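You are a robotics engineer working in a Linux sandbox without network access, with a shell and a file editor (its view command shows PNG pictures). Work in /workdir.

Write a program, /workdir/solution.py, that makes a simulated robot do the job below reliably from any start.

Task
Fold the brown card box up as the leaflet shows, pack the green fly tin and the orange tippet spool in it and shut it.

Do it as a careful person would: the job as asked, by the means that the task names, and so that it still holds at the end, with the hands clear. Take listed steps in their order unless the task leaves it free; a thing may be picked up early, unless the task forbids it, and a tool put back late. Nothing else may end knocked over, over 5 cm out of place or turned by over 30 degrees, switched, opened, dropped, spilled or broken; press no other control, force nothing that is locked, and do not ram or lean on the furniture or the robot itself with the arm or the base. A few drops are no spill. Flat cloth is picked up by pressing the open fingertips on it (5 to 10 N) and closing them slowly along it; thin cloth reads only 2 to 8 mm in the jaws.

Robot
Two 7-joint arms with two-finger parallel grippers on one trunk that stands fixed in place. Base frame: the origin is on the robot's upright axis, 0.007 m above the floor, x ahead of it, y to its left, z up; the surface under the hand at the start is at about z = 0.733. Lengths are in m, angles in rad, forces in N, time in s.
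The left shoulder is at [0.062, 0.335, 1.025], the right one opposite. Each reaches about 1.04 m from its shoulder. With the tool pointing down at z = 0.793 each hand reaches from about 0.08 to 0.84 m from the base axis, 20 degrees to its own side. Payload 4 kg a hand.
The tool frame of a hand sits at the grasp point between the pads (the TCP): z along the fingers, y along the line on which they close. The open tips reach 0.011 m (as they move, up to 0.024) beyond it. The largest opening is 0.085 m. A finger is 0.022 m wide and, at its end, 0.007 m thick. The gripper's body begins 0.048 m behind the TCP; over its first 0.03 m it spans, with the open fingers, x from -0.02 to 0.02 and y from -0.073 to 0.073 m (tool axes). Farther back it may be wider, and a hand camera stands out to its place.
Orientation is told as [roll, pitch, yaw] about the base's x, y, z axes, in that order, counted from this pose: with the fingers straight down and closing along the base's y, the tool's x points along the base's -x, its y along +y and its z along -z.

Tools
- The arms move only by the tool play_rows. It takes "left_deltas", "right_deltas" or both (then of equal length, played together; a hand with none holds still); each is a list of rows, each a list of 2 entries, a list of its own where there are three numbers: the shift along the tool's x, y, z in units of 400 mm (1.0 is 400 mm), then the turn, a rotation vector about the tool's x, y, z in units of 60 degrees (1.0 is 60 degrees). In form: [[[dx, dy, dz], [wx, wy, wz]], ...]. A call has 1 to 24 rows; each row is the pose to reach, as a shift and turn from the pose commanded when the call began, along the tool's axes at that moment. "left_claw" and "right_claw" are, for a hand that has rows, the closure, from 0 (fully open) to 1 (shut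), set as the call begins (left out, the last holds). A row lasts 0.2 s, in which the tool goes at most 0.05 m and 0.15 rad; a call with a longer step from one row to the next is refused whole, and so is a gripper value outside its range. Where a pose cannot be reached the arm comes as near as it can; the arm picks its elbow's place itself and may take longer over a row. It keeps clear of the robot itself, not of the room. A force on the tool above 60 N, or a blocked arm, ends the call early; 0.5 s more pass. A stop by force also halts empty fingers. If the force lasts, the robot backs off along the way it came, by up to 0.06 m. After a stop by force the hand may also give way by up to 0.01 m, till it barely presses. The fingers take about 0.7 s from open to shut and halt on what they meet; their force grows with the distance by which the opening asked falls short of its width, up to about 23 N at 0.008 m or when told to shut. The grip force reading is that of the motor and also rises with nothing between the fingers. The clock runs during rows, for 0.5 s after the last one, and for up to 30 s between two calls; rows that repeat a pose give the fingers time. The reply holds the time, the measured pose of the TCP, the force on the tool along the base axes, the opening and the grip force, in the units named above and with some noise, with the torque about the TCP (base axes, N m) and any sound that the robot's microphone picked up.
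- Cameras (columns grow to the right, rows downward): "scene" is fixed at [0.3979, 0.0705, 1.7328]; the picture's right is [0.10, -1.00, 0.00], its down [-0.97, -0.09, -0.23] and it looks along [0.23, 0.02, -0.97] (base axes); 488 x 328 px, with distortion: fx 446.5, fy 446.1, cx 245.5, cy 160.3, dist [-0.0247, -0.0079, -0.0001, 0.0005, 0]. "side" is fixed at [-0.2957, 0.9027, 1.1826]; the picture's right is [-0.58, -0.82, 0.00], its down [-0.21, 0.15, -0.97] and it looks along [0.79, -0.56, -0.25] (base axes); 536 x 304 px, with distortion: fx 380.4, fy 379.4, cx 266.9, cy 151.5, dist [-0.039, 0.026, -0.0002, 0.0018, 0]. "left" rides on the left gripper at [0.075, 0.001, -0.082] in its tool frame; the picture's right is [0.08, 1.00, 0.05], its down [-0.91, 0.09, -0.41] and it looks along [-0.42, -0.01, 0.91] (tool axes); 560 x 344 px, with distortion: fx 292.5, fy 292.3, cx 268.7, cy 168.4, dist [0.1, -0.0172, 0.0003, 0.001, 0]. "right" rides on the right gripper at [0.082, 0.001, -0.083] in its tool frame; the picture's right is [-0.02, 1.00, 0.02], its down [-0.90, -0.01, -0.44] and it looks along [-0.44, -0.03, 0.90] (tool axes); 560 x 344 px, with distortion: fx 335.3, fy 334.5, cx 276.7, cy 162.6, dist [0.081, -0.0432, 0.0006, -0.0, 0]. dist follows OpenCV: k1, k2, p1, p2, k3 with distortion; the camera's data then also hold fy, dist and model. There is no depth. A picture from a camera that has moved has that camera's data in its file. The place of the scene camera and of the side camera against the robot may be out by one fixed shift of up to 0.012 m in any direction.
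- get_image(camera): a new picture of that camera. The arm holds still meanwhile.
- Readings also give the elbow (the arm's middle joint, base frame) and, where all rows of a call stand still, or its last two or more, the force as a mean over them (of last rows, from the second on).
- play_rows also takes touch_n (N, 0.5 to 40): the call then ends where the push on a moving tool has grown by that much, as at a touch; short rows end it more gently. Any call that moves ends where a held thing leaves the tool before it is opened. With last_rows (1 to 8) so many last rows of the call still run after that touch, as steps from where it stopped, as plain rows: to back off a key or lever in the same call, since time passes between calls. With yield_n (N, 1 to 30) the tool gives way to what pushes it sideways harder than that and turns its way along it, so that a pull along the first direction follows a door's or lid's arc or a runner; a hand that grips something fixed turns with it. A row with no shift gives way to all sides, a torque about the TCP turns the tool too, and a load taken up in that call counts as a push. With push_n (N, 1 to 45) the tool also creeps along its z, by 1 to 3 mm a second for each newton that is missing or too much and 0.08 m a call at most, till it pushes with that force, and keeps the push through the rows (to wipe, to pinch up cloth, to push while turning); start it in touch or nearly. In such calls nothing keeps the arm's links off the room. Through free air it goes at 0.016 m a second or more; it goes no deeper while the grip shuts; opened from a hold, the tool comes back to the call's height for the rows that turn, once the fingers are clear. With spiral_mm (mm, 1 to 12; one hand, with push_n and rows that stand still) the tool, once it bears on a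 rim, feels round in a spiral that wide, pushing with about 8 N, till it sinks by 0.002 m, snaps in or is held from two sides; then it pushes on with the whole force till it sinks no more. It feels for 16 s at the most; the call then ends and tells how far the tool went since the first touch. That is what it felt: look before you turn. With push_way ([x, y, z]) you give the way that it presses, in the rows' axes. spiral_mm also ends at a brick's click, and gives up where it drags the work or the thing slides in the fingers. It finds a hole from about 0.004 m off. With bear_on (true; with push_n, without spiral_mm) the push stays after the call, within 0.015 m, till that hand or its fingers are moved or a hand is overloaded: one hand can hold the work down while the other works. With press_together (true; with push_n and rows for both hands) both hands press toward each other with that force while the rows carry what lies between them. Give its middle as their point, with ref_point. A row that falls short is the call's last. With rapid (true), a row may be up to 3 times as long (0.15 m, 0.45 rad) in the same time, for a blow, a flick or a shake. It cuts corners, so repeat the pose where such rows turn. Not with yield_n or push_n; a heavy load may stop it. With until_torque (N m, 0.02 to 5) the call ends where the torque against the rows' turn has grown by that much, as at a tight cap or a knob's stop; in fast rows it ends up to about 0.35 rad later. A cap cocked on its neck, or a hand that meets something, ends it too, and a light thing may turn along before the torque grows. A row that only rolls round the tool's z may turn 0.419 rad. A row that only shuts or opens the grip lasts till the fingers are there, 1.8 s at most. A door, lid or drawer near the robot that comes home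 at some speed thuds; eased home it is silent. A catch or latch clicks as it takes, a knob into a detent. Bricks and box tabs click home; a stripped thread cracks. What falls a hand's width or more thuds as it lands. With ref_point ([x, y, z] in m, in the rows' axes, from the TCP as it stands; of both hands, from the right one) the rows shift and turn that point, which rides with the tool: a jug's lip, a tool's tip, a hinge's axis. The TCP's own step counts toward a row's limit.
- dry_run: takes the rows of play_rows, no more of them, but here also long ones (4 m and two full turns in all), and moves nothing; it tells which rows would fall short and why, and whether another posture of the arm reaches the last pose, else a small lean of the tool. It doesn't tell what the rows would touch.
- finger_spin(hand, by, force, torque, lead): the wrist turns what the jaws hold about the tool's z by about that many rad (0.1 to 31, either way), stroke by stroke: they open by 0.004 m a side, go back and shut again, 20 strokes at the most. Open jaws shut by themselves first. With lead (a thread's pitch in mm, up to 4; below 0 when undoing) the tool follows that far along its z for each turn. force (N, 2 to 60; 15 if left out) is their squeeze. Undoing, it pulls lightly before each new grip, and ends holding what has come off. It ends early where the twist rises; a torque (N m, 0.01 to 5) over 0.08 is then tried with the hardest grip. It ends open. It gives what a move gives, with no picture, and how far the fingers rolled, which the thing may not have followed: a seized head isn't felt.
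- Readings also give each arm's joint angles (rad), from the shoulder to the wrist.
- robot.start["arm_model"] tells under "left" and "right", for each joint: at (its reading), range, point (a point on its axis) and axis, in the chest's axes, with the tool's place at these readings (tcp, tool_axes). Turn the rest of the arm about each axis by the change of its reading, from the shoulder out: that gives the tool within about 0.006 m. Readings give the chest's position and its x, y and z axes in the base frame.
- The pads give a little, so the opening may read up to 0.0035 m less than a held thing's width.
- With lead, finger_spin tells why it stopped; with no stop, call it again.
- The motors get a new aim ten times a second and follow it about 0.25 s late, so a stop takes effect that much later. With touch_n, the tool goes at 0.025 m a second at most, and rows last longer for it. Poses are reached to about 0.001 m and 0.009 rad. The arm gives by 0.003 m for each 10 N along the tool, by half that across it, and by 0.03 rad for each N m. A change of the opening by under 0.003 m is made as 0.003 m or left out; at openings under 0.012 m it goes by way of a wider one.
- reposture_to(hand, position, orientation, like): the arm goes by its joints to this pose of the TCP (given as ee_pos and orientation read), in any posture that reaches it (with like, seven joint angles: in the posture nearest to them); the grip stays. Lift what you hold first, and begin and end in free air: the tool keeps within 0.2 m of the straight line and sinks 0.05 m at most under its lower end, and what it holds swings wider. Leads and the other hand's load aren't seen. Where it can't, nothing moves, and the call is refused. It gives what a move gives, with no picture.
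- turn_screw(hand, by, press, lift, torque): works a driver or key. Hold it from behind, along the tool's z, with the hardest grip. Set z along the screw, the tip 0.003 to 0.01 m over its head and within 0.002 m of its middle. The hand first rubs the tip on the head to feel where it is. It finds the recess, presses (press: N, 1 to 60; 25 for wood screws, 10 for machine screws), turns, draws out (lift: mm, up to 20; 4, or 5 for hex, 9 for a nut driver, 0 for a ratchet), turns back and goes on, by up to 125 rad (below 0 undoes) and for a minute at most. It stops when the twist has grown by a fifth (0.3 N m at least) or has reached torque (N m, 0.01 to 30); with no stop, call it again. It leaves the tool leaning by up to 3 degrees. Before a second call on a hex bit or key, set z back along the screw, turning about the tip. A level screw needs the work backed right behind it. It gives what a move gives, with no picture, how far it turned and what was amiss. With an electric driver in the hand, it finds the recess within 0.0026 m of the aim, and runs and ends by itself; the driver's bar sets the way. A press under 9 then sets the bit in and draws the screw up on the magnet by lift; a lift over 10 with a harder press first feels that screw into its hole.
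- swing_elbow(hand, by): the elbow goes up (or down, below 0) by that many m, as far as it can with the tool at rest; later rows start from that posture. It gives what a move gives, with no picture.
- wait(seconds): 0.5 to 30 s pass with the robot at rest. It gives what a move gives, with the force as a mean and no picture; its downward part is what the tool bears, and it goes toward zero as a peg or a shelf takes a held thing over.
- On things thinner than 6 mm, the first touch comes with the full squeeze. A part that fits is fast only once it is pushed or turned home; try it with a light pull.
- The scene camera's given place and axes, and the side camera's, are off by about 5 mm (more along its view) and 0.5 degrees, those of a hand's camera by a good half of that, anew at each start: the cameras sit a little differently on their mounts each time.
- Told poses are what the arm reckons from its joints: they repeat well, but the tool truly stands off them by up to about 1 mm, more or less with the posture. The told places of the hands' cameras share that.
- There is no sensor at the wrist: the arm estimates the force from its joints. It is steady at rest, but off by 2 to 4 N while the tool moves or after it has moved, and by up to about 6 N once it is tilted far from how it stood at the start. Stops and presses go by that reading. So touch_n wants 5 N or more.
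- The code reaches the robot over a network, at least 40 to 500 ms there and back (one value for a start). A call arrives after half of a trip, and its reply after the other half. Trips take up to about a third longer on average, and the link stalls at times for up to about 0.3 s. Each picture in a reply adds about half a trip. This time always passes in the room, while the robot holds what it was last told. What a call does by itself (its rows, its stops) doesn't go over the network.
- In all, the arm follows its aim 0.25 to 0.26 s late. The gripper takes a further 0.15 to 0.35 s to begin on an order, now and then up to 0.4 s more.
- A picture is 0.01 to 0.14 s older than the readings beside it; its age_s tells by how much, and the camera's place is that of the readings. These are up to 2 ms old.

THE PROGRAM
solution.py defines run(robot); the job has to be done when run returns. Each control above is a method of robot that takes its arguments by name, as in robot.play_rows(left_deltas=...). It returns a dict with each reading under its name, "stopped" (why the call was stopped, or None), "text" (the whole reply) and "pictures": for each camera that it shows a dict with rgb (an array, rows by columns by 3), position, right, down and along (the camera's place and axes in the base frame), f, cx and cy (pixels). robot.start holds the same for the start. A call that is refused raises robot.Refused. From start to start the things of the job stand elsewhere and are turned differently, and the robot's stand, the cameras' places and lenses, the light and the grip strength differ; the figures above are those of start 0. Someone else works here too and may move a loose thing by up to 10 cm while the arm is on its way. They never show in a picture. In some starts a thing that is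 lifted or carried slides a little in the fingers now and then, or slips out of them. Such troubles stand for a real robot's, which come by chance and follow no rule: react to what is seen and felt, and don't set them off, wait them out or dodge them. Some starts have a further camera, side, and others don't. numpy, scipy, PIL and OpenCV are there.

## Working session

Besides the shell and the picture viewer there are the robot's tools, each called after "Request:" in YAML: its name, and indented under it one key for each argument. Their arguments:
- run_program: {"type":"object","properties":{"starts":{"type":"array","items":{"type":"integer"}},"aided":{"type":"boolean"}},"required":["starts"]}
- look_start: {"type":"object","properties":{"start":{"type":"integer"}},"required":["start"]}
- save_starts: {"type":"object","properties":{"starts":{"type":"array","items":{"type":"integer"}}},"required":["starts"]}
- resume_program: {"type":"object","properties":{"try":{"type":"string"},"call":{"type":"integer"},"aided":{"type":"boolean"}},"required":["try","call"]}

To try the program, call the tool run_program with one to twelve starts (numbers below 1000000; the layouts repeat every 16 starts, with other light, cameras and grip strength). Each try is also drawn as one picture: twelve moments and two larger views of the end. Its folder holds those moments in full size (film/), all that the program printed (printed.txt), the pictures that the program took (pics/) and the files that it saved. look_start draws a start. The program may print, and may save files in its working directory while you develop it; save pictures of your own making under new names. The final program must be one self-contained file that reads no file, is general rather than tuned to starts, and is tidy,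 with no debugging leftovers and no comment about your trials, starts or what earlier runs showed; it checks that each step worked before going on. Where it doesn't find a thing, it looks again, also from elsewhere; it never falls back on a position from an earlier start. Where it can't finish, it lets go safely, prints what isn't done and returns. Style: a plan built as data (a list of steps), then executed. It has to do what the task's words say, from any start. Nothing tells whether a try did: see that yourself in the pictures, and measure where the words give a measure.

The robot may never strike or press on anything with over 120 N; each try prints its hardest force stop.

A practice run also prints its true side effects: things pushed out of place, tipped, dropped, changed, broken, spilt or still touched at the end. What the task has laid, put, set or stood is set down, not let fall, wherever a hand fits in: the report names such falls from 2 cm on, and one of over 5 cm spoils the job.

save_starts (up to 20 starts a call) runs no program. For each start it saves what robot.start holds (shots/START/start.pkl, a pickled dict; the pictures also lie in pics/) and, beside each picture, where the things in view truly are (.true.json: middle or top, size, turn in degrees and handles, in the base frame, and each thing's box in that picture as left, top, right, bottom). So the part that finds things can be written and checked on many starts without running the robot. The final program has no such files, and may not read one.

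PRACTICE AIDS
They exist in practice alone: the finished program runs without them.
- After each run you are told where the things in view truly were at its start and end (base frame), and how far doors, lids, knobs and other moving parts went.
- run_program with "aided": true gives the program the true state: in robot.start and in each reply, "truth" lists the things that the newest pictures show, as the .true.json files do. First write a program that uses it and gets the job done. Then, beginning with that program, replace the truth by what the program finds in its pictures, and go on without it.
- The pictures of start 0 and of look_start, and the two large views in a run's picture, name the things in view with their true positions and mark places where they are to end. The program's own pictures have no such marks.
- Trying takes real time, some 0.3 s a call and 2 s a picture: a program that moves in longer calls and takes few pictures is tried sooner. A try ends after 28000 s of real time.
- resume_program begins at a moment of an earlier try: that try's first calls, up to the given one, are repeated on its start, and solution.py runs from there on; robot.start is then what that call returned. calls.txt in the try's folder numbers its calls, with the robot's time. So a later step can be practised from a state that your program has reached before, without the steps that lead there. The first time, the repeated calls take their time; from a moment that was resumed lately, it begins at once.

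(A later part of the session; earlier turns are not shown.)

Request:
run_program:
  starts: [23,48,55,63,54,49,50,51]

```text
start 23: the program ran to its end; ended at 595 s after 342 calls; force stops 0; side effects: none; picture: runs/060_start23/film.png
truly, at the start (base frame, m): brown card box middle [0.586, 0.046, 0.742], turned 174.0 degrees; green fly tin middle [0.646, 0.337, 0.748], turned -15.0 degrees; brown card box inside top [0.586, 0.044, 0.743], turned 174.0 degrees; orange tippet spool middle [0.69, -0.264, 0.748], turned -111.0 degrees; brown card box inner wall middle [0.603, 0.198, 0.742], turned to -0.0 degrees (shut 90.0, open 0.0); brown card box lid middle [0.566, -0.131, 0.742], turned to -0.0 degrees (shut 90.0, open 0.0); brown card box lid flap middle [0.557, -0.213, 0.742], turned to -0.0 degrees (shut 90.0, open 0.0); brown card box right lid wing middle [0.46, -0.122, 0.742], turned to 0.0 degrees (shut 90.0, open 0.0); brown card box wall top middle [0.6, 0.168, 0.742], turned to -0.0 degrees (shut 90.0, open 0.0); brown card box back wall middle [0.576, -0.046, 0.742], turned to -0.0 degrees (shut 90.0, open 0.0); brown card box right front ear middle [0.478, 0.148, 0.742], turned to -0.0 degrees (shut 90.0, open 0.0); brown card box front wall middle [0.597, 0.137, 0.742], turned to -0.0 degrees (shut 90.0, open 0.0); brown card box right back ear middle [0.458, -0.031, 0.742], turned to 0.0 degrees (shut 90.0, open 0.0); brown card box left lid wing middle [0.673, -0.146, 0.742], turned to 0.0 degrees (shut 90.0, open 0.0); brown card box left back ear middle [0.694, -0.057, 0.742], turned to 0.0 degrees (shut 90.0, open 0.0); brown card box right side middle [0.468, 0.059, 0.742], turned to -0.0 degrees (shut 90.0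, open 0.0)
truly, at the end (base frame, m): brown card box middle [0.552, 0.06, 0.742], turned 178.0 degrees; green fly tin middle [0.597, 0.055, 0.751], turned 89.0 degrees; brown card box inside top [0.552, 0.058, 0.743], turned 178.0 degrees; orange tippet spool middle [0.525, 0.06, 0.751], turned -112.0 degrees; brown card box wall top middle [0.555, 0.121, 0.797], turned to 92.5 degrees (shut 90.0, open 0.0); brown card box lid flap middle [0.554, 0.113, 0.776], turned to 88.4 degrees (shut 90.0, open 0.0); brown card box front wall middle [0.555, 0.124, 0.769], turned to 89.5 degrees (shut 90.0, open 0.0); brown card box back wall middle [0.55, -0.005, 0.769], turned to 87.6 degrees (shut 90.0, open 0.0); brown card box inner wall middle [0.555, 0.117, 0.769], turned to 86.7 degrees (shut 90.0, open 0.0); brown card box right front ear middle [0.493, 0.123, 0.769], turned to 89.6 degrees (shut 90.0, open 0.0); brown card box left front ear middle [0.617, 0.118, 0.769], turned to 89.6 degrees (shut 90.0, open 0.0); brown card box left back ear middle [0.612, -0.004, 0.769], turned to 89.5 degrees (shut 90.0, open 0.0); brown card box lid middle [0.552, 0.053, 0.798], turned to 91.3 degrees (shut 90.0, open 0.0); brown card box right back ear middle [0.488, 0.002, 0.769], turned to 89.5 degrees (shut 90.0, open 0.0); brown card box left lid wing middle [0.637, 0.052, 0.778], turned to 94.5 degrees (shut 90.0, open 0.0); brown card box right lid wing middle [0.467, 0.06, 0.778], turned to 93.9 degrees (shut 90.0, open 0.0)
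truly, parts that move: brown card box inner wall turns from 90 (shut) to 0 (open) degrees: -0 at the start, -0 to 109.2 on the way, 86.7 at the end; brown card box lid turns from 90 (shut) to 0 (open) degrees: -0 at the start, -0.1 to 91.3 on the way, 91.3 at the end; brown card box lid flap turns from 90 (shut) to 0 (open) degrees: -0 at the start, -0 to 114.3 on the way, 88.4 at the end; brown card box right lid wing turns from 90 (shut) to 0 (open) degrees: 0 at the start, 0 to 161.7 on the way, 93.9 at the end; brown card box wall top turns from 90 (shut) to 0 (open) degrees: -0 at the start, -0.7 to 97 on the way, 92.5 at the end; brown card box back wall turns from 90 (shut) to 0 (open) degrees: -0 at the start, -0.1 to 90.5 on the way, 87.6 at the end; brown card box right front ear turns from 90 (shut) to 0 (open) degrees: -0 at the start, -27.8 to 154.5 on the way, 89.6 at the end; brown card box front wall turns from 90 (shut) to 0 (open) degrees: -0 at the start, -0 to 91.3 on the way, 89.5 at the end
The box is folded, packed and shut.

start 48: the program ran to its end; ended at 624 s after 363 calls; force stops 0; side effects: none; picture: runs/060_start48/film.png
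truly, at the start (base frame, m): brown card box middle [0.609, 0.14, 0.734], turned -155.0 degrees; green fly tin middle [0.649, 0.463, 0.741], turned 33.0 degrees; brown card box inside top [0.61, 0.138, 0.736], turned -155.0 degrees; orange tippet spool middle [0.712, -0.156, 0.741], turned -63.0 degrees; brown card box right lid wing middle [0.59, -0.07, 0.734], turned to 0.0 degrees (shut 90.0, open 0.0); brown card box inner wall middle [0.543, 0.278, 0.734], turned to -0.0 degrees (shut 90.0, open 0.0); brown card box wall top middle [0.556, 0.251, 0.734], turned to -0.0 degrees (shut 90.0, open 0.0); brown card box right back ear middle [0.54, 0.007, 0.734], turned to 0.0 degrees (shut 90.0, open 0.0); brown card box front wall middle [0.569, 0.223, 0.734], turned to -0.0 degrees (shut 90.0, open 0.0); brown card box lid middle [0.685, -0.021, 0.734], turned to -0.0 degrees (shut 90.0, open 0.0); brown card box lid flap middle [0.721, -0.095, 0.734], turned to -0.0 degrees (shut 90.0, open 0.0); brown card box left front ear middle [0.678, 0.272, 0.734], turned to -0.0 degrees (shut 90.0, open 0.0); brown card box right front ear middle [0.463, 0.17, 0.734], turned to -0.0 degrees (shut 90.0, open 0.0); brown card box right side middle [0.501, 0.089, 0.734], turned to -0.0 degrees (shut 90.0, open 0.0); brown card box back wall middle [0.648, 0.057, 0.734], turned to -0.0 degrees (shut 90.0, open 0.0); brown card box left side middle [0.716, 0.191, 0.734], turned to -0.0 degrees (shut 90.0, open 0.0)
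truly, at the end (base frame, m): brown card box middle [0.611, -0.004, 0.734], turned -179.0 degrees; green fly tin middle [0.659, -0.007, 0.744], turned 92.0 degrees; brown card box inside top [0.611, -0.005, 0.736], turned -179.0 degrees; orange tippet spool middle [0.585, -0.007, 0.744], turned -63.0 degrees; brown card box wall top middle [0.61, 0.057, 0.789], turned to 89.9 degrees (shut 90.0, open 0.0); brown card box lid flap middle [0.61, 0.049, 0.768], turned to 88.4 degrees (shut 90.0, open 0.0); brown card box front wall middle [0.61, 0.061, 0.762], turned to 89.5 degrees (shut 90.0, open 0.0); brown card box back wall middle [0.612, -0.069, 0.762], turned to 87.6 degrees (shut 90.0, open 0.0); brown card box inner wall middle [0.61, 0.054, 0.762], turned to 89.3 degrees (shut 90.0, open 0.0); brown card box right front ear middle [0.548, 0.056, 0.762], turned to 89.6 degrees (shut 90.0, open 0.0); brown card box left front ear middle [0.672, 0.058, 0.762], turned to 89.6 degrees (shut 90.0, open 0.0); brown card box lid middle [0.611, -0.011, 0.79], turned to 91.2 degrees (shut 90.0, open 0.0); brown card box left back ear middle [0.674, -0.064, 0.762], turned to 89.5 degrees (shut 90.0, open 0.0); brown card box right back ear middle [0.549, -0.065, 0.762], turned to 89.5 degrees (shut 90.0, open 0.0); brown card box left lid wing middle [0.696, -0.006, 0.77], turned to 93.6 degrees (shut 90.0, open 0.0); brown card box right lid wing middle [0.524, -0.009, 0.77], turned to 90.8 degrees (shut 90.0, open 0.0)
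truly, parts that move: brown card box right lid wing turns from 90 (shut) to 0 (open) degrees: 0 at the start, 0 to 162.9 on the way, 90.8 at the end; brown card box inner wall turns from 90 (shut) to 0 (open) degrees: -0 at the start, -0 to 109.2 on the way, 89.3 at the end; brown card box wall top turns from 90 (shut) to 0 (open) degrees: -0 at the start, -0.1 to 97.6 on the way, 89.9 at the end; brown card box right back ear turns from 90 (shut) to 0 (open) degrees: 0 at the start, -29.9 to 150.4 on the way, 89.5 at the end; brown card box front wall turns from 90 (shut) to 0 (open) degrees: -0 at the start, -0 to 92 on the way, 89.5 at the end; brown card box lid turns from 90 (shut) to 0 (open) degrees: -0 at the start, -0.1 to 91.2 on the way, 91.2 at the end; brown card box lid flap turns from 90 (shut) to 0 (open) degrees: -0 at the start, -0 to 114.7 on the way, 88.4 at the end; brown card box left front ear turns from 90 (shut) to 0 (open) degrees: -0 at the start, -26.8 to 150.5 on the way, 89.6 at the end
The box is folded, packed and shut.

start 55: the program ran to its end; ended at 596 s after 342 calls; force stops 0; side effects: none; picture: runs/060_start55/film.png
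truly, at the start (base frame, m): brown card box middle [0.586, 0.046, 0.742], turned 174.0 degrees; green fly tin middle [0.646, 0.337, 0.748], turned -15.0 degrees; brown card box inside top [0.586, 0.044, 0.743], turned 174.0 degrees; orange tippet spool middle [0.69, -0.264, 0.748], turned -111.0 degrees; brown card box lid middle [0.566, -0.131, 0.742], turned to -0.0 degrees (shut 90.0, open 0.0); brown card box right lid wing middle [0.46, -0.122, 0.742], turned to 0.0 degrees (shut 90.0, open 0.0); brown card box lid flap middle [0.557, -0.213, 0.742], turned to -0.0 degrees (shut 90.0, open 0.0); brown card box back wall middle [0.576, -0.046, 0.742], turned to -0.0 degrees (shut 90.0, open 0.0); brown card box right back ear middle [0.458, -0.031, 0.742], turned to 0.0 degrees (shut 90.0, open 0.0); brown card box left lid wing middle [0.673, -0.146, 0.742], turned to 0.0 degrees (shut 90.0, open 0.0); brown card box right front ear middle [0.478, 0.148, 0.742], turned to -0.0 degrees (shut 90.0, open 0.0); brown card box left back ear middle [0.694, -0.057, 0.742], turned to 0.0 degrees (shut 90.0, open 0.0); brown card box inner wall middle [0.603, 0.198, 0.742], turned to -0.0 degrees (shut 90.0, open 0.0); brown card box wall top middle [0.6, 0.168, 0.742], turned to -0.0 degrees (shut 90.0, open 0.0); brown card box right side middle [0.468, 0.059, 0.742], turned to -0.0 degrees (shut 90.0, open 0.0); brown card box front wall middle [0.597, 0.137, 0.742], turned to -0.0 degrees (shut 90.0, open 0.0)
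truly, at the end (base frame, m): brown card box middle [0.555, 0.045, 0.742], turned 178.0 degrees; green fly tin middle [0.601, 0.038, 0.751], turned 89.0 degrees; brown card box inside top [0.555, 0.043, 0.743], turned 178.0 degrees; orange tippet spool middle [0.528, 0.043, 0.751], turned -111.0 degrees; brown card box wall top middle [0.558, 0.106, 0.797], turned to 89.7 degrees (shut 90.0, open 0.0); brown card box lid flap middle [0.557, 0.097, 0.776], turned to 88.5 degrees (shut 90.0, open 0.0); brown card box front wall middle [0.558, 0.109, 0.769], turned to 89.5 degrees (shut 90.0, open 0.0); brown card box back wall middle [0.553, -0.02, 0.769], turned to 87.6 degrees (shut 90.0, open 0.0); brown card box inner wall middle [0.557, 0.102, 0.77], turned to 89.5 degrees (shut 90.0, open 0.0); brown card box left front ear middle [0.62, 0.103, 0.769], turned to 89.6 degrees (shut 90.0, open 0.0); brown card box right front ear middle [0.495, 0.108, 0.769], turned to 89.6 degrees (shut 90.0, open 0.0); brown card box left back ear middle [0.615, -0.018, 0.769], turned to 89.5 degrees (shut 90.0, open 0.0); brown card box right back ear middle [0.491, -0.014, 0.769], turned to 89.5 degrees (shut 90.0, open 0.0); brown card box lid middle [0.555, 0.038, 0.798], turned to 91.2 degrees (shut 90.0, open 0.0); brown card box left lid wing middle [0.641, 0.038, 0.778], turned to 94.7 degrees (shut 90.0, open 0.0); brown card box right lid wing middle [0.469, 0.044, 0.778], turned to 92.2 degrees (shut 90.0, open 0.0)
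truly, parts that move: brown card box lid turns from 90 (shut) to 0 (open) degrees: -0 at the start, -0.2 to 91.2 on the way, 91.2 at the end; brown card box right lid wing turns from 90 (shut) to 0 (open) degrees: 0 at the start, 0 to 162 on the way, 92.2 at the end; brown card box lid flap turns from 90 (shut) to 0 (open) degrees: -0 at the start, -0 to 113.7 on the way, 88.5 at the end; brown card box back wall turns from 90 (shut) to 0 (open) degrees: -0 at the start, -0.1 to 90.5 on the way, 87.6 at the end; brown card box right back ear turns from 90 (shut) to 0 (open) degrees: 0 at the start, -27.6 to 151.7 on the way, 89.5 at the end; brown card box left lid wing turns from 90 (shut) to 0 (open) degrees: 0 at the start, 0 to 160.3 on the way, 94.7 at the end; brown card box right front ear turns from 90 (shut) to 0 (open) degrees: -0 at the start, -27.6 to 153.1 on the way, 89.6 at the end; brown card box left back ear turns from 90 (shut) to 0 (open) degrees: 0 at the start, -27.9 to 150.1 on the way, 89.5 at the end
The box is folded, packed and shut.

start 63: the program ran to its end; ended at 704 s after 379 calls; force stops 0; side effects: none; picture: runs/060_start63/film.png
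truly, at the start (base frame, m): brown card box middle [0.599, -0.155, 0.746], turned 128.0 degrees; green fly tin middle [0.783, 0.121, 0.752], turned -67.0 degrees; brown card box inside top [0.598, -0.156, 0.747], turned 128.0 degrees; orange tippet spool middle [0.7, -0.493, 0.753], turned -88.0 degrees; brown card box left lid wing middle [0.524, -0.352, 0.746], turned to 0.0 degrees (shut 90.0, open 0.0); brown card box lid flap middle [0.396, -0.317, 0.746], turned to 0.0 degrees (shut 90.0, open 0.0); brown card box lid middle [0.46, -0.266, 0.746], turned to -0.0 degrees (shut 90.0, open 0.0); brown card box left back ear middle [0.603, -0.305, 0.746], turned to 0.0 degrees (shut 90.0, open 0.0); brown card box back wall middle [0.528, -0.212, 0.746], turned to -0.0 degrees (shut 90.0, open 0.0); brown card box right lid wing middle [0.391, -0.184, 0.746], turned to 0.0 degrees (shut 90.0, open 0.0); brown card box left side middle [0.674, -0.249, 0.746], turned to -0.0 degrees (shut 90.0, open 0.0); brown card box right back ear middle [0.455, -0.118, 0.746], turned to 0.0 degrees (shut 90.0, open 0.0)
truly, at the end (base frame, m): brown card box middle [0.571, -0.047, 0.746], turned 171.0 degrees; green fly tin middle [0.614, -0.06, 0.755], turned 81.0 degrees; brown card box inside top [0.57, -0.049, 0.747], turned 171.0 degrees; orange tippet spool middle [0.543, -0.044, 0.756], turned -89.0 degrees; brown card box wall top middle [0.58, 0.013, 0.801], turned to 90.0 degrees (shut 90.0, open 0.0); brown card box back wall middle [0.56, -0.112, 0.773], turned to 87.6 degrees (shut 90.0, open 0.0); brown card box lid flap middle [0.579, 0.005, 0.78], turned to 88.3 degrees (shut 90.0, open 0.0); brown card box front wall middle [0.581, 0.016, 0.773],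 turned to 89.5 degrees (shut 90.0, open 0.0); brown card box inner wall middle [0.58, 0.009, 0.774], turned to 89.3 degrees (shut 90.0, open 0.0); brown card box right back ear middle [0.5, -0.097, 0.773], turned to 89.5 degrees (shut 90.0, open 0.0); brown card box right front ear middle [0.519, 0.023, 0.773], turned to 89.6 degrees (shut 90.0, open 0.0); brown card box lid middle [0.569, -0.054, 0.802], turned to 91.3 degrees (shut 90.0, open 0.0); brown card box left front ear middle [0.642, 0.003, 0.773], turned to 89.6 degrees (shut 90.0, open 0.0); brown card box left back ear middle [0.622, -0.117, 0.773], turned to 89.5 degrees (shut 90.0, open 0.0); brown card box right lid wing middle [0.485, -0.037, 0.782], turned to 92.2 degrees (shut 90.0, open 0.0); brown card box left lid wing middle [0.654, -0.065, 0.782], turned to 94.3 degrees (shut 90.0, open 0.0)
truly, parts that move: brown card box left lid wing turns from 90 (shut) to 0 (open) degrees: 0 at the start, 0 to 162.7 on the way, 94.3 at the end; brown card box lid flap turns from 90 (shut) to 0 (open) degrees: 0 at the start, 0 to 109.5 on the way, 88.3 at the end; brown card box lid turns from 90 (shut) to 0 (open) degrees: -0 at the start, -0.1 to 91.3 on the way, 91.3 at the end; brown card box left back ear turns from 90 (shut) to 0 (open) degrees: 0 at the start, -27.9 to 148.9 on the way, 89.5 at the end; brown card box back wall turns from 90 (shut) to 0 (open) degrees: -0 at the start, -0.1 to 90.5 on the way, 87.6 at the end; brown card box right lid wing turns from 90 (shut) to 0 (open) degrees: 0 at the start, 0 to 161.2 on the way, 92.2 at the end; brown card box left side turns from 90 (shut) to 0 (open) degrees: -0 at the start, -0 to 146.9 on the way, 89.9 at the end; brown card box right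 back ear turns from 90 (shut) to 0 (open) degrees: 0 at the start, -44 to 151.4 on the way, 89.5 at the end
The box is folded, packed and shut.

start 54: the program ran to its end; ended at 601 s after 342 calls; force stops 0; side effects: none; picture: runs/060_start54/film.png
truly, at the start (base frame, m): brown card box middle [0.586, 0.143, 0.74], turned -167.0 degrees; green fly tin middle [0.667, 0.491, 0.747], turned -61.0 degrees; brown card box inside top [0.586, 0.141, 0.741], turned -167.0 degrees; orange tippet spool middle [0.727, -0.221, 0.746], turned -76.0 degrees; brown card box right lid wing middle [0.523, -0.058, 0.74], turned to 0.0 degrees (shut 90.0, open 0.0); brown card box inner wall middle [0.551, 0.292, 0.74], turned to -0.0 degrees (shut 90.0, open 0.0); brown card box wall top middle [0.558, 0.262, 0.74], turned to -0.0 degrees (shut 90.0, open 0.0); brown card box lid flap middle [0.645, -0.111, 0.74], turned to -0.0 degrees (shut 90.0, open 0.0); brown card box front wall middle [0.565, 0.232, 0.74], turned to -0.0 degrees (shut 90.0, open 0.0); brown card box lid middle [0.626, -0.031, 0.74], turned to -0.0 degrees (shut 90.0, open 0.0); brown card box right back ear middle [0.49, 0.028, 0.74], turned to 0.0 degrees (shut 90.0, open 0.0); brown card box right front ear middle [0.45, 0.203, 0.74], turned to -0.0 degrees (shut 90.0, open 0.0); brown card box back wall middle [0.607, 0.053, 0.74], turned to -0.0 degrees (shut 90.0, open 0.0); brown card box left front ear middle [0.681, 0.257, 0.74], turned to -0.0 degrees (shut 90.0, open 0.0); brown card box left lid wing middle [0.731, -0.01, 0.74], turned to 0.0 degrees (shut 90.0, open 0.0); brown card box right side middle [0.47, 0.116, 0.74], turned to -0.0 degrees (shut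 90.0, open 0.0)
truly, at the end (base frame, m): brown card box middle [0.55, 0.052, 0.74], turned -179.0 degrees; green fly tin middle [0.595, 0.049, 0.75], turned -88.0 degrees; brown card box inside top [0.55, 0.05, 0.741], turned -179.0 degrees; orange tippet spool middle [0.524, 0.049, 0.749], turned -78.0 degrees; brown card box wall top middle [0.549, 0.113, 0.795], turned to 94.0 degrees (shut 90.0, open 0.0); brown card box front wall middle [0.549, 0.116, 0.768], turned to 89.5 degrees (shut 90.0, open 0.0); brown card box lid flap middle [0.549, 0.105, 0.773], turned to 87.8 degrees (shut 90.0, open 0.0); brown card box back wall middle [0.551, -0.013, 0.768], turned to 87.7 degrees (shut 90.0, open 0.0); brown card box inner wall middle [0.549, 0.109, 0.767], turned to 85.2 degrees (shut 90.0, open 0.0); brown card box left front ear middle [0.611, 0.114, 0.768], turned to 89.6 degrees (shut 90.0, open 0.0); brown card box right front ear middle [0.487, 0.112, 0.768], turned to 89.6 degrees (shut 90.0, open 0.0); brown card box left back ear middle [0.613, -0.008, 0.768], turned to 89.5 degrees (shut 90.0, open 0.0); brown card box lid middle [0.55, 0.045, 0.795], turned to 91.9 degrees (shut 90.0, open 0.0); brown card box right back ear middle [0.489, -0.01, 0.768], turned to 89.5 degrees (shut 90.0, open 0.0); brown card box left lid wing middle [0.635, 0.049, 0.775], turned to 94.9 degrees (shut 90.0, open 0.0); brown card box right lid wing middle [0.464, 0.047, 0.775], turned to 92.8 degrees (shut 90.0, open 0.0)
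truly, parts that move: brown card box right lid wing turns from 90 (shut) to 0 (open) degrees: 0 at the start, 0 to 162.2 on the way, 92.8 at the end; brown card box inner wall turns from 90 (shut) to 0 (open) degrees: -0 at the start, -0 to 109.1 on the way, 85.2 at the end; brown card box wall top turns from 90 (shut) to 0 (open) degrees: -0 at the start, -0.1 to 97.2 on the way, 94 at the end; brown card box lid flap turns from 90 (shut) to 0 (open) degrees: -0 at the start, -0 to 116.1 on the way, 87.8 at the end; brown card box front wall turns from 90 (shut) to 0 (open) degrees: -0 at the start, -0 to 92 on the way, 89.5 at the end; brown card box lid turns from 90 (shut) to 0 (open) degrees: -0 at the start, -0.1 to 91.9 on the way, 91.9 at the end; brown card box right back ear turns from 90 (shut) to 0 (open) degrees: 0 at the start, -36 to 151.6 on the way, 89.5 at the end; brown card box right front ear turns from 90 (shut) to 0 (open) degrees: -0 at the start, -36 to 152.3 on the way, 89.6 at the end
The box is folded, packed and shut.

start 49: the program ran to its end; ended at 649 s after 366 calls; force stops 0; side effects: none; picture: runs/060_start49/film.png
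truly, at the start (base frame, m): brown card box middle [0.538, 0.149, 0.746], turned 5.0 degrees; green fly tin middle [0.669, 0.453, 0.753], turned -81.0 degrees; brown card box inside top [0.538, 0.15, 0.747], turned 5.0 degrees; orange tippet spool middle [0.671, -0.252, 0.752], turned -86.0 degrees; brown card box lid flap middle [0.517, 0.408, 0.746], turned to -0.0 degrees (shut 90.0, open 0.0); brown card box inner wall middle [0.55, -0.004, 0.746], turned to 0.0 degrees (shut 90.0, open 0.0); brown card box left front ear middle [0.426, 0.049, 0.746], turned to -0.0 degrees (shut 90.0, open 0.0); brown card box wall top middle [0.548, 0.026, 0.746], turned to -0.0 degrees (shut 90.0, open 0.0); brown card box lid middle [0.524, 0.326, 0.746], turned to -0.0 degrees (shut 90.0, open 0.0); brown card box front wall middle [0.545, 0.057, 0.746], turned to -0.0 degrees (shut 90.0, open 0.0); brown card box right lid wing middle [0.63, 0.338, 0.746], turned to 0.0 degrees (shut 90.0, open 0.0); brown card box left lid wing middle [0.417, 0.321, 0.746], turned to 0.0 degrees (shut 90.0, open 0.0); brown card box left side middle [0.419, 0.139, 0.746], turned to -0.0 degrees (shut 90.0, open 0.0); brown card box back wall middle [0.53, 0.24, 0.746], turned to -0.0 degrees (shut 90.0, open 0.0); brown card box right back ear middle [0.649, 0.248, 0.746], turned to 0.0 degrees (shut 90.0, open 0.0); brown card box left back ear middle [0.412, 0.229, 0.746], turned to 0.0 degrees (shut 90.0, open 0.0)
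truly, at the end (base frame, m): brown card box middle [0.542, 0.019, 0.746], turned 2.0 degrees; green fly tin middle [0.589, 0.024, 0.756], turned -89.0 degrees; brown card box inside top [0.542, 0.021, 0.747], turned 2.0 degrees; orange tippet spool middle [0.514, 0.025, 0.755], turned -85.0 degrees; brown card box wall top middle [0.544, -0.042, 0.801], turned to 89.0 degrees (shut 90.0, open 0.0); brown card box front wall middle [0.545, -0.045, 0.774], turned to 89.5 degrees (shut 90.0, open 0.0); brown card box lid flap middle [0.544, -0.034, 0.779], turned to 88.0 degrees (shut 90.0, open 0.0); brown card box back wall middle [0.54, 0.084, 0.774], turned to 87.7 degrees (shut 90.0, open 0.0); brown card box inner wall middle [0.544, -0.038, 0.774], turned to 90.3 degrees (shut 90.0, open 0.0); brown card box left front ear middle [0.482, -0.044, 0.774], turned to 89.6 degrees (shut 90.0, open 0.0); brown card box right front ear middle [0.607, -0.04, 0.774], turned to 89.6 degrees (shut 90.0, open 0.0); brown card box left back ear middle [0.478, 0.078, 0.774], turned to 89.5 degrees (shut 90.0, open 0.0); brown card box lid middle [0.542, 0.026, 0.802], turned to 91.7 degrees (shut 90.0, open 0.0); brown card box right back ear middle [0.602, 0.082, 0.774], turned to 89.5 degrees (shut 90.0, open 0.0); brown card box left lid wing middle [0.457, 0.02, 0.782], turned to 95.6 degrees (shut 90.0, open 0.0); brown card box right lid wing middle [0.628, 0.026, 0.782], turned to 94.6 degrees (shut 90.0, open 0.0)
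truly, parts that move: brown card box lid flap turns from 90 (shut) to 0 (open) degrees: -0 at the start, -0 to 113 on the way, 88 at the end; brown card box inner wall turns from 90 (shut) to 0 (open) degrees: 0 at the start, 0 to 109 on the way, 90.3 at the end; brown card box left front ear turns from 90 (shut) to 0 (open) degrees: -0 at the start, -27.4 to 154.5 on the way, 89.6 at the end; brown card box wall top turns from 90 (shut) to 0 (open) degrees: -0 at the start, -0.5 to 97.1 on the way, 89 at the end; brown card box lid turns from 90 (shut) to 0 (open) degrees: -0 at the start, -1 to 91.7 on the way, 91.7 at the end; brown card box front wall turns from 90 (shut) to 0 (open) degrees: -0 at the start, -0 to 91.3 on the way, 89.5 at the end; brown card box right lid wing turns from 90 (shut) to 0 (open) degrees: 0 at the start, 0 to 163.6 on the way, 94.6 at the end; brown card box left lid wing turns from 90 (shut) to 0 (open) degrees: 0 at the start, 0 to 166.3 on the way, 95.6 at the end
The box is folded, packed and shut.

start 50: the program ran to its end; ended at 666 s after 368 calls; force stops 0; side effects: none; picture: runs/060_start50/film.png
truly, at the start (base frame, m): brown card box middle [0.537, 0.127, 0.742], turned 147.0 degrees; green fly tin middle [0.634, 0.462, 0.749], turned -20.0 degrees; brown card box inside top [0.536, 0.126, 0.744], turned 147.0 degrees; orange tippet spool middle [0.595, -0.199, 0.749], turned -118.0 degrees; brown card box lid middle [0.441, -0.023, 0.742], turned to -0.0 degrees (shut 90.0, open 0.0); brown card box lid flap middle [0.396, -0.091, 0.742], turned to -0.0 degrees (shut 90.0, open 0.0); brown card box left lid wing middle [0.529, -0.083, 0.742], turned to 0.0 degrees (shut 90.0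, open 0.0); brown card box right front ear middle [0.486, 0.267, 0.742], turned to -0.0 degrees (shut 90.0, open 0.0); brown card box back wall middle [0.488, 0.05, 0.742], turned to -0.0 degrees (shut 90.0, open 0.0); brown card box left back ear middle [0.588, -0.013, 0.742], turned to 0.0 degrees (shut 90.0, open 0.0); brown card box right lid wing middle [0.349, 0.033, 0.742], turned to 0.0 degrees (shut 90.0, open 0.0); brown card box right side middle [0.437, 0.192, 0.742], turned to -0.0 degrees (shut 90.0, open 0.0); brown card box right back ear middle [0.388, 0.116, 0.742], turned to 0.0 degrees (shut 90.0, open 0.0); brown card box front wall middle [0.587, 0.204, 0.742], turned to -0.0 degrees (shut 90.0, open 0.0); brown card box wall top middle [0.604, 0.23, 0.742], turned to -0.0 degrees (shut 90.0, open 0.0); brown card box inner wall middle [0.62, 0.256, 0.742], turned to -0.0 degrees (shut 90.0, open 0.0)
truly, at the end (base frame, m): brown card box middle [0.484, 0.149, 0.742], turned 180.0 degrees; green fly tin middle [0.528, 0.144, 0.752], turned -89.0 degrees; brown card box inside top [0.484, 0.147, 0.744], turned 180.0 degrees; orange tippet spool middle [0.456, 0.145, 0.752], turned 104.0 degrees; brown card box wall top middle [0.484, 0.21, 0.797], turned to 94.7 degrees (shut 90.0, open 0.0); brown card box front wall middle [0.484, 0.213, 0.77], turned to 89.5 degrees (shut 90.0, open 0.0); brown card box lid flap middle [0.484, 0.201, 0.775], turned to 88.0 degrees (shut 90.0, open 0.0); brown card box back wall middle [0.483, 0.084, 0.77], turned to 87.7 degrees (shut 90.0, open 0.0); brown card box inner wall middle [0.484, 0.206, 0.77], turned to 84.5 degrees (shut 90.0, open 0.0); brown card box right front ear middle [0.422, 0.21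, 0.77], turned to 89.6 degrees (shut 90.0, open 0.0); brown card box left front ear middle [0.546, 0.209, 0.77], turned to 89.6 degrees (shut 90.0, open 0.0); brown card box left back ear middle [0.546, 0.087, 0.77], turned to 89.5 degrees (shut 90.0, open 0.0); brown card box lid middle [0.484, 0.142, 0.798], turned to 91.7 degrees (shut 90.0, open 0.0); brown card box right back ear middle [0.421, 0.088, 0.77], turned to 89.5 degrees (shut 90.0, open 0.0); brown card box left lid wing middle [0.569, 0.144, 0.778], turned to 94.5 degrees (shut 90.0, open 0.0); brown card box right lid wing middle [0.397, 0.145, 0.778], turned to 92.0 degrees (shut 90.0, open 0.0)
truly, parts that move: brown card box lid turns from 90 (shut) to 0 (open) degrees: -0 at the start, -0.1 to 91.7 on the way, 91.7 at the end; brown card box lid flap turns from 90 (shut) to 0 (open) degrees: -0 at the start, -0 to 114.6 on the way, 88 at the end; brown card box left lid wing turns from 90 (shut) to 0 (open) degrees: 0 at the start, 0 to 163.2 on the way, 94.5 at the end; brown card box right front ear turns from 90 (shut) to 0 (open) degrees: -0 at the start, -29.1 to 153.1 on the way, 89.6 at the end; brown card box back wall turns from 90 (shut) to 0 (open) degrees: -0 at the start, -0.1 to 90.5 on the way, 87.7 at the end; brown card box left back ear turns from 90 (shut) to 0 (open) degrees: 0 at the start, -29.8 to 149.4 on the way, 89.5 at the end; brown card box right lid wing turns from 90 (shut) to 0 (open) degrees: 0 at the start, 0 to 162.1 on the way, 92 at the end; brown card box right side turns from 90 (shut) to 0 (open) degrees: -0 at the start, -0 to 147.2 on the way, 89.9 at the end
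spool packed: stopped in row 18 (right hand): the held thing left the tool; the commanded pose is now the measured one
The box is folded, packed and shut.

start 51: the program ran to its end; ended at 711 s after 380 calls; force stops 0; side effects: none; picture: runs/060_start51/film.png
truly, at the start (base frame, m): brown card box middle [0.632, -0.01, 0.738], turned 174.0 degrees; green fly tin middle [0.731, 0.26, 0.744], turned 143.0 degrees; brown card box inside top [0.632, -0.011, 0.74], turned 174.0 degrees; orange tippet spool middle [0.691, -0.388, 0.745], turned -111.0 degrees; brown card box right lid wing middle [0.507, -0.179, 0.738], turned to 0.0 degrees (shut 90.0, open 0.0); brown card box lid flap middle [0.605, -0.268, 0.738], turned to -0.0 degrees (shut 90.0, open 0.0); brown card box lid middle [0.614, -0.187, 0.738], turned to -0.0 degrees (shut 90.0, open 0.0); brown card box right back ear middle [0.504, -0.087, 0.738], turned to 0.0 degrees (shut 90.0, open 0.0); brown card box back wall middle [0.623, -0.101, 0.738], turned to -0.0 degrees (shut 90.0, open 0.0); brown card box left lid wing middle [0.72, -0.201, 0.738], turned to 0.0 degrees (shut 90.0, open 0.0); brown card box right side middle [0.514, 0.003, 0.738], turned to -0.0 degrees (shut 90.0, open 0.0); brown card box left back ear middle [0.741, -0.112, 0.738], turned to 0.0 degrees (shut 90.0, open 0.0); brown card box right front ear middle [0.523, 0.092, 0.738], turned to -0.0 degrees (shut 90.0, open 0.0); brown card box left side middle [0.751, -0.022, 0.738], turned to -0.0 degrees (shut 90.0, open 0.0); brown card box front wall middle [0.642, 0.082, 0.738], turned to -0.0 degrees (shut 90.0, open 0.0)
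truly, at the end (base frame, m): brown card box middle [0.593, 0.017, 0.738], turned 178.0 degrees; green fly tin middle [0.638, 0.009, 0.747], turned 88.0 degrees; brown card box inside top [0.593, 0.015, 0.74], turned 178.0 degrees; orange tippet spool middle [0.565, 0.014, 0.748], turned -111.0 degrees; brown card box wall top middle [0.595, 0.078, 0.793], turned to 90.0 degrees (shut 90.0, open 0.0); brown card box lid flap middle [0.595, 0.07, 0.773], turned to 88.5 degrees (shut 90.0, open 0.0); brown card box front wall middle [0.595, 0.081, 0.766], turned to 89.5 degrees (shut 90.0, open 0.0); brown card box back wall middle [0.59, -0.048, 0.766], turned to 87.6 degrees (shut 90.0, open 0.0); brown card box inner wall middle [0.595, 0.074, 0.766], turned to 89.3 degrees (shut 90.0, open 0.0); brown card box left front ear middle [0.657, 0.075, 0.766], turned to 89.6 degrees (shut 90.0, open 0.0); brown card box right front ear middle [0.533, 0.08, 0.766], turned to 89.6 degrees (shut 90.0, open 0.0); brown card box left back ear middle [0.653, -0.046, 0.766], turned to 89.5 degrees (shut 90.0, open 0.0); brown card box lid middle [0.592, 0.01, 0.795], turned to 91.1 degrees (shut 90.0, open 0.0); brown card box right back ear middle [0.528, -0.042, 0.766], turned to 89.5 degrees (shut 90.0, open 0.0); brown card box left lid wing middle [0.678, 0.01, 0.775], turned to 94.8 degrees (shut 90.0, open 0.0); brown card box right lid wing middle [0.506, 0.016, 0.775], turned to 92.1 degrees (shut 90.0, open 0.0)
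truly, parts that move: brown card box right lid wing turns from 90 (shut) to 0 (open) degrees: 0 at the start, 0 to 162.4 on the way, 92.1 at the end; brown card box lid flap turns from 90 (shut) to 0 (open) degrees: -0 at the start, -0 to 114.6 on the way, 88.5 at the end; brown card box lid turns from 90 (shut) to 0 (open) degrees: -0 at the start, -0.1 to 91.1 on the way, 91.1 at the end; brown card box right back ear turns from 90 (shut) to 0 (open) degrees: 0 at the start, -29.2 to 151.6 on the way, 89.5 at the end; brown card box back wall turns from 90 (shut) to 0 (open) degrees: -0 at the start, -0.1 to 90.5 on the way, 87.6 at the end; brown card box left lid wing turns from 90 (shut) to 0 (open) degrees: 0 at the start, 0 to 163.2 on the way, 94.8 at the end; brown card box right side turns from 90 (shut) to 0 (open) degrees: -0 at the start, -0 to 147.2 on the way, 89.8 at the end; brown card box left back ear turns from 90 (shut) to 0 (open) degrees: 0 at the start, -28 to 148.8 on the way, 89.5 at the end
The box is folded, packed and shut.
```

```bash
cd /workdir; ls runs/060_start50 runs/060_start50/film; python3 - <<'E'
import cv2,glob,numpy as np
ims=[]
for d in sorted(glob.glob('runs/060_*')):
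    P=sorted(glob.glob(d+'/pics/*.png'))[-2:]
    im=np.hstack([cv2.resize(cv2.imread(p),(400,246)) for p in P]); cv2.putText(im,d[9:],(5,20),0,0.7,(0,0,255),2); ims.append(im)
cv2.imwrite('/tmp/m.png',np.vstack([np.hstack(ims[i:i+2]) for i in range(0,8,2)]))
E
```

```text
runs/060_start50:
calls.txt
film
film.png
pics
printed.txt
solution.py

runs/060_start50/film:
00_0s.png
01_28s.png
02_55s.png
03_89s.png
04_121s.png
05_157s.png
06_198s.png
07_257s.png
08_321s.png
09_448s.png
10_555s.png
11_666s.png
```

View /tmp/m.png

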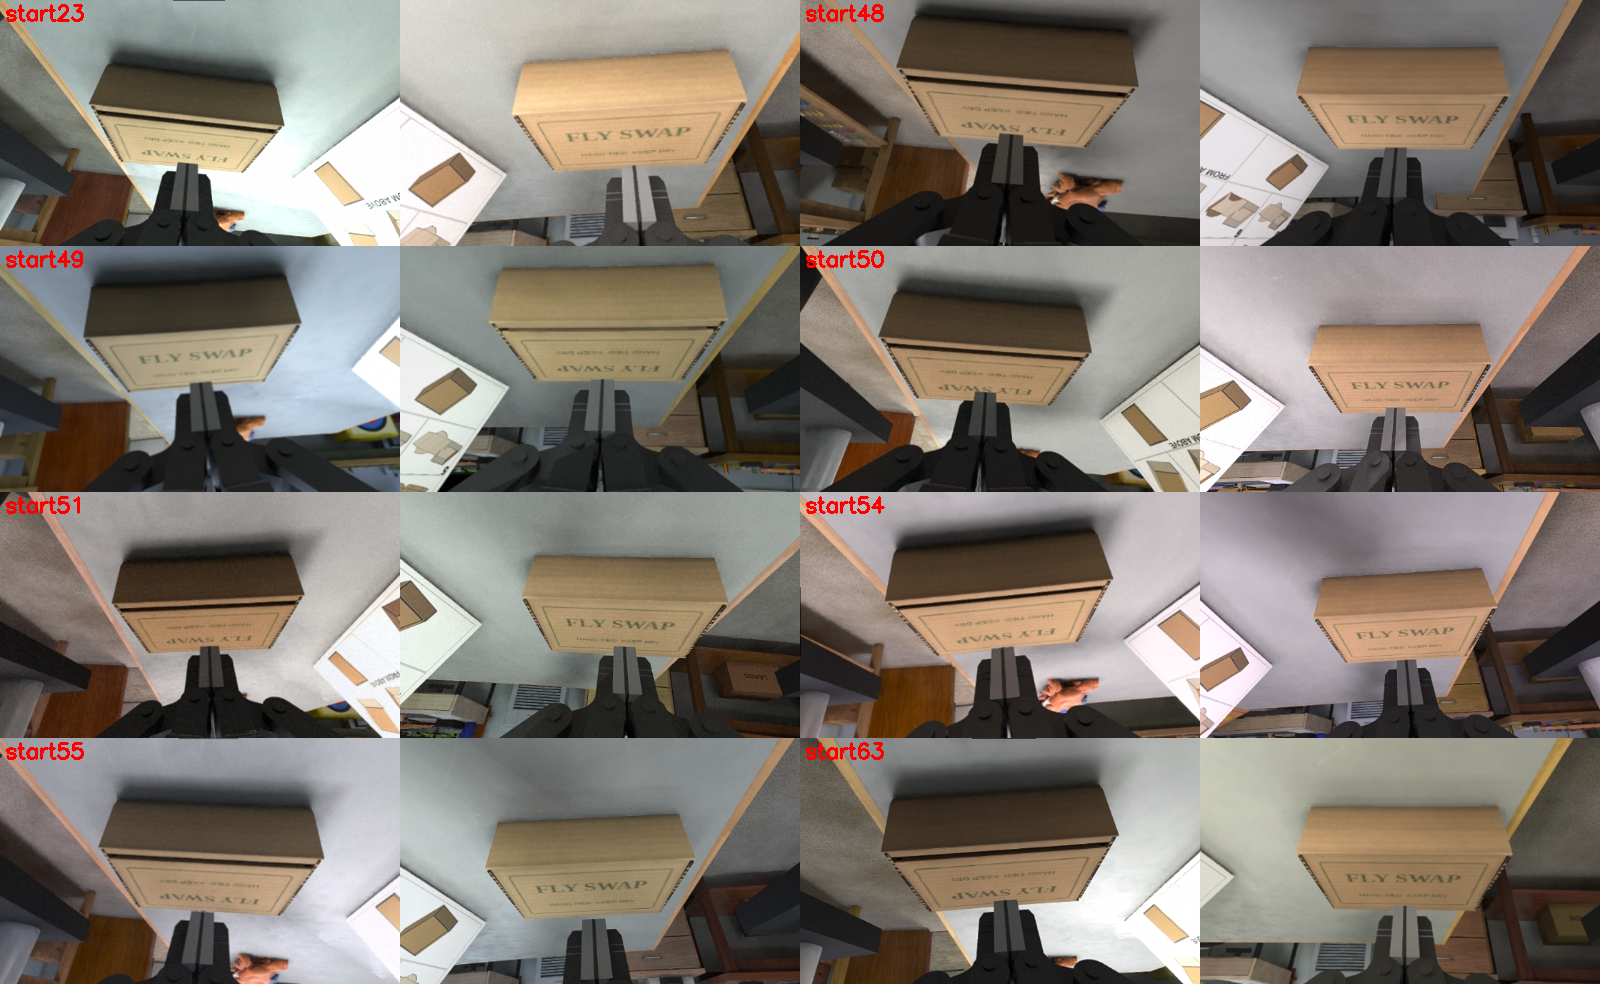

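View /workdir/runs/060_start50/film.png

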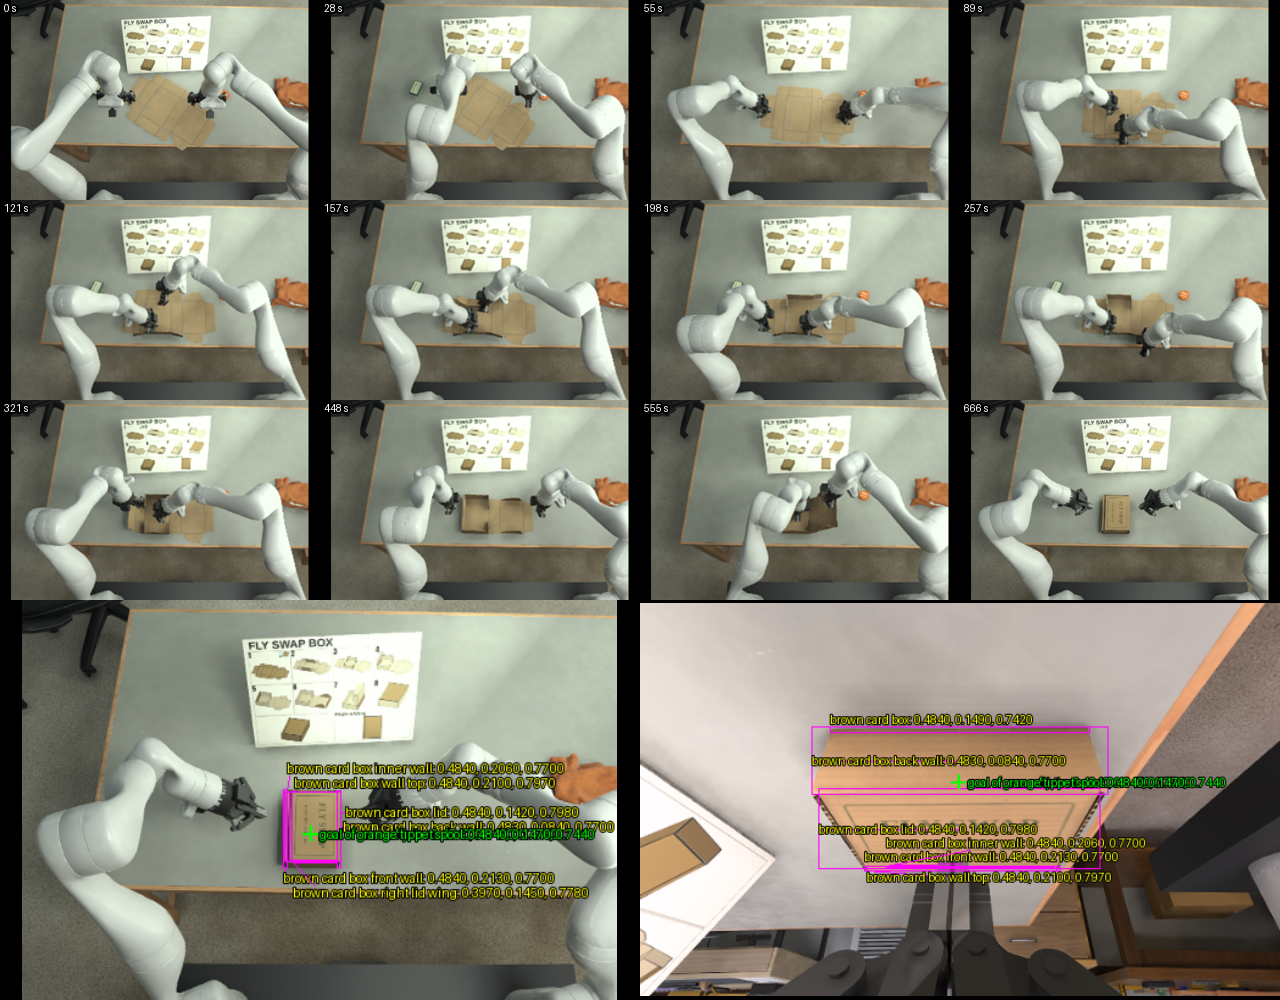

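```bash
cd /workdir && python3 - <<'E'
import cv2,glob,numpy as np
P=sorted(glob.glob('runs/060_start50/pics/*.png'))[-16:]
ims=[]
for p in P:
    im=cv2.resize(cv2.imread(p),(400,246)); cv2.putText(im,p.split('/')[-1],(5,20),0,0.6,(0,0,255),2); ims.append(im)
cv2.imwrite('/tmp/m.png',np.vstack([np.hstack(ims[i:i+4]) for i in range(0,16,4)]))
E
```

```text
(no output)
```

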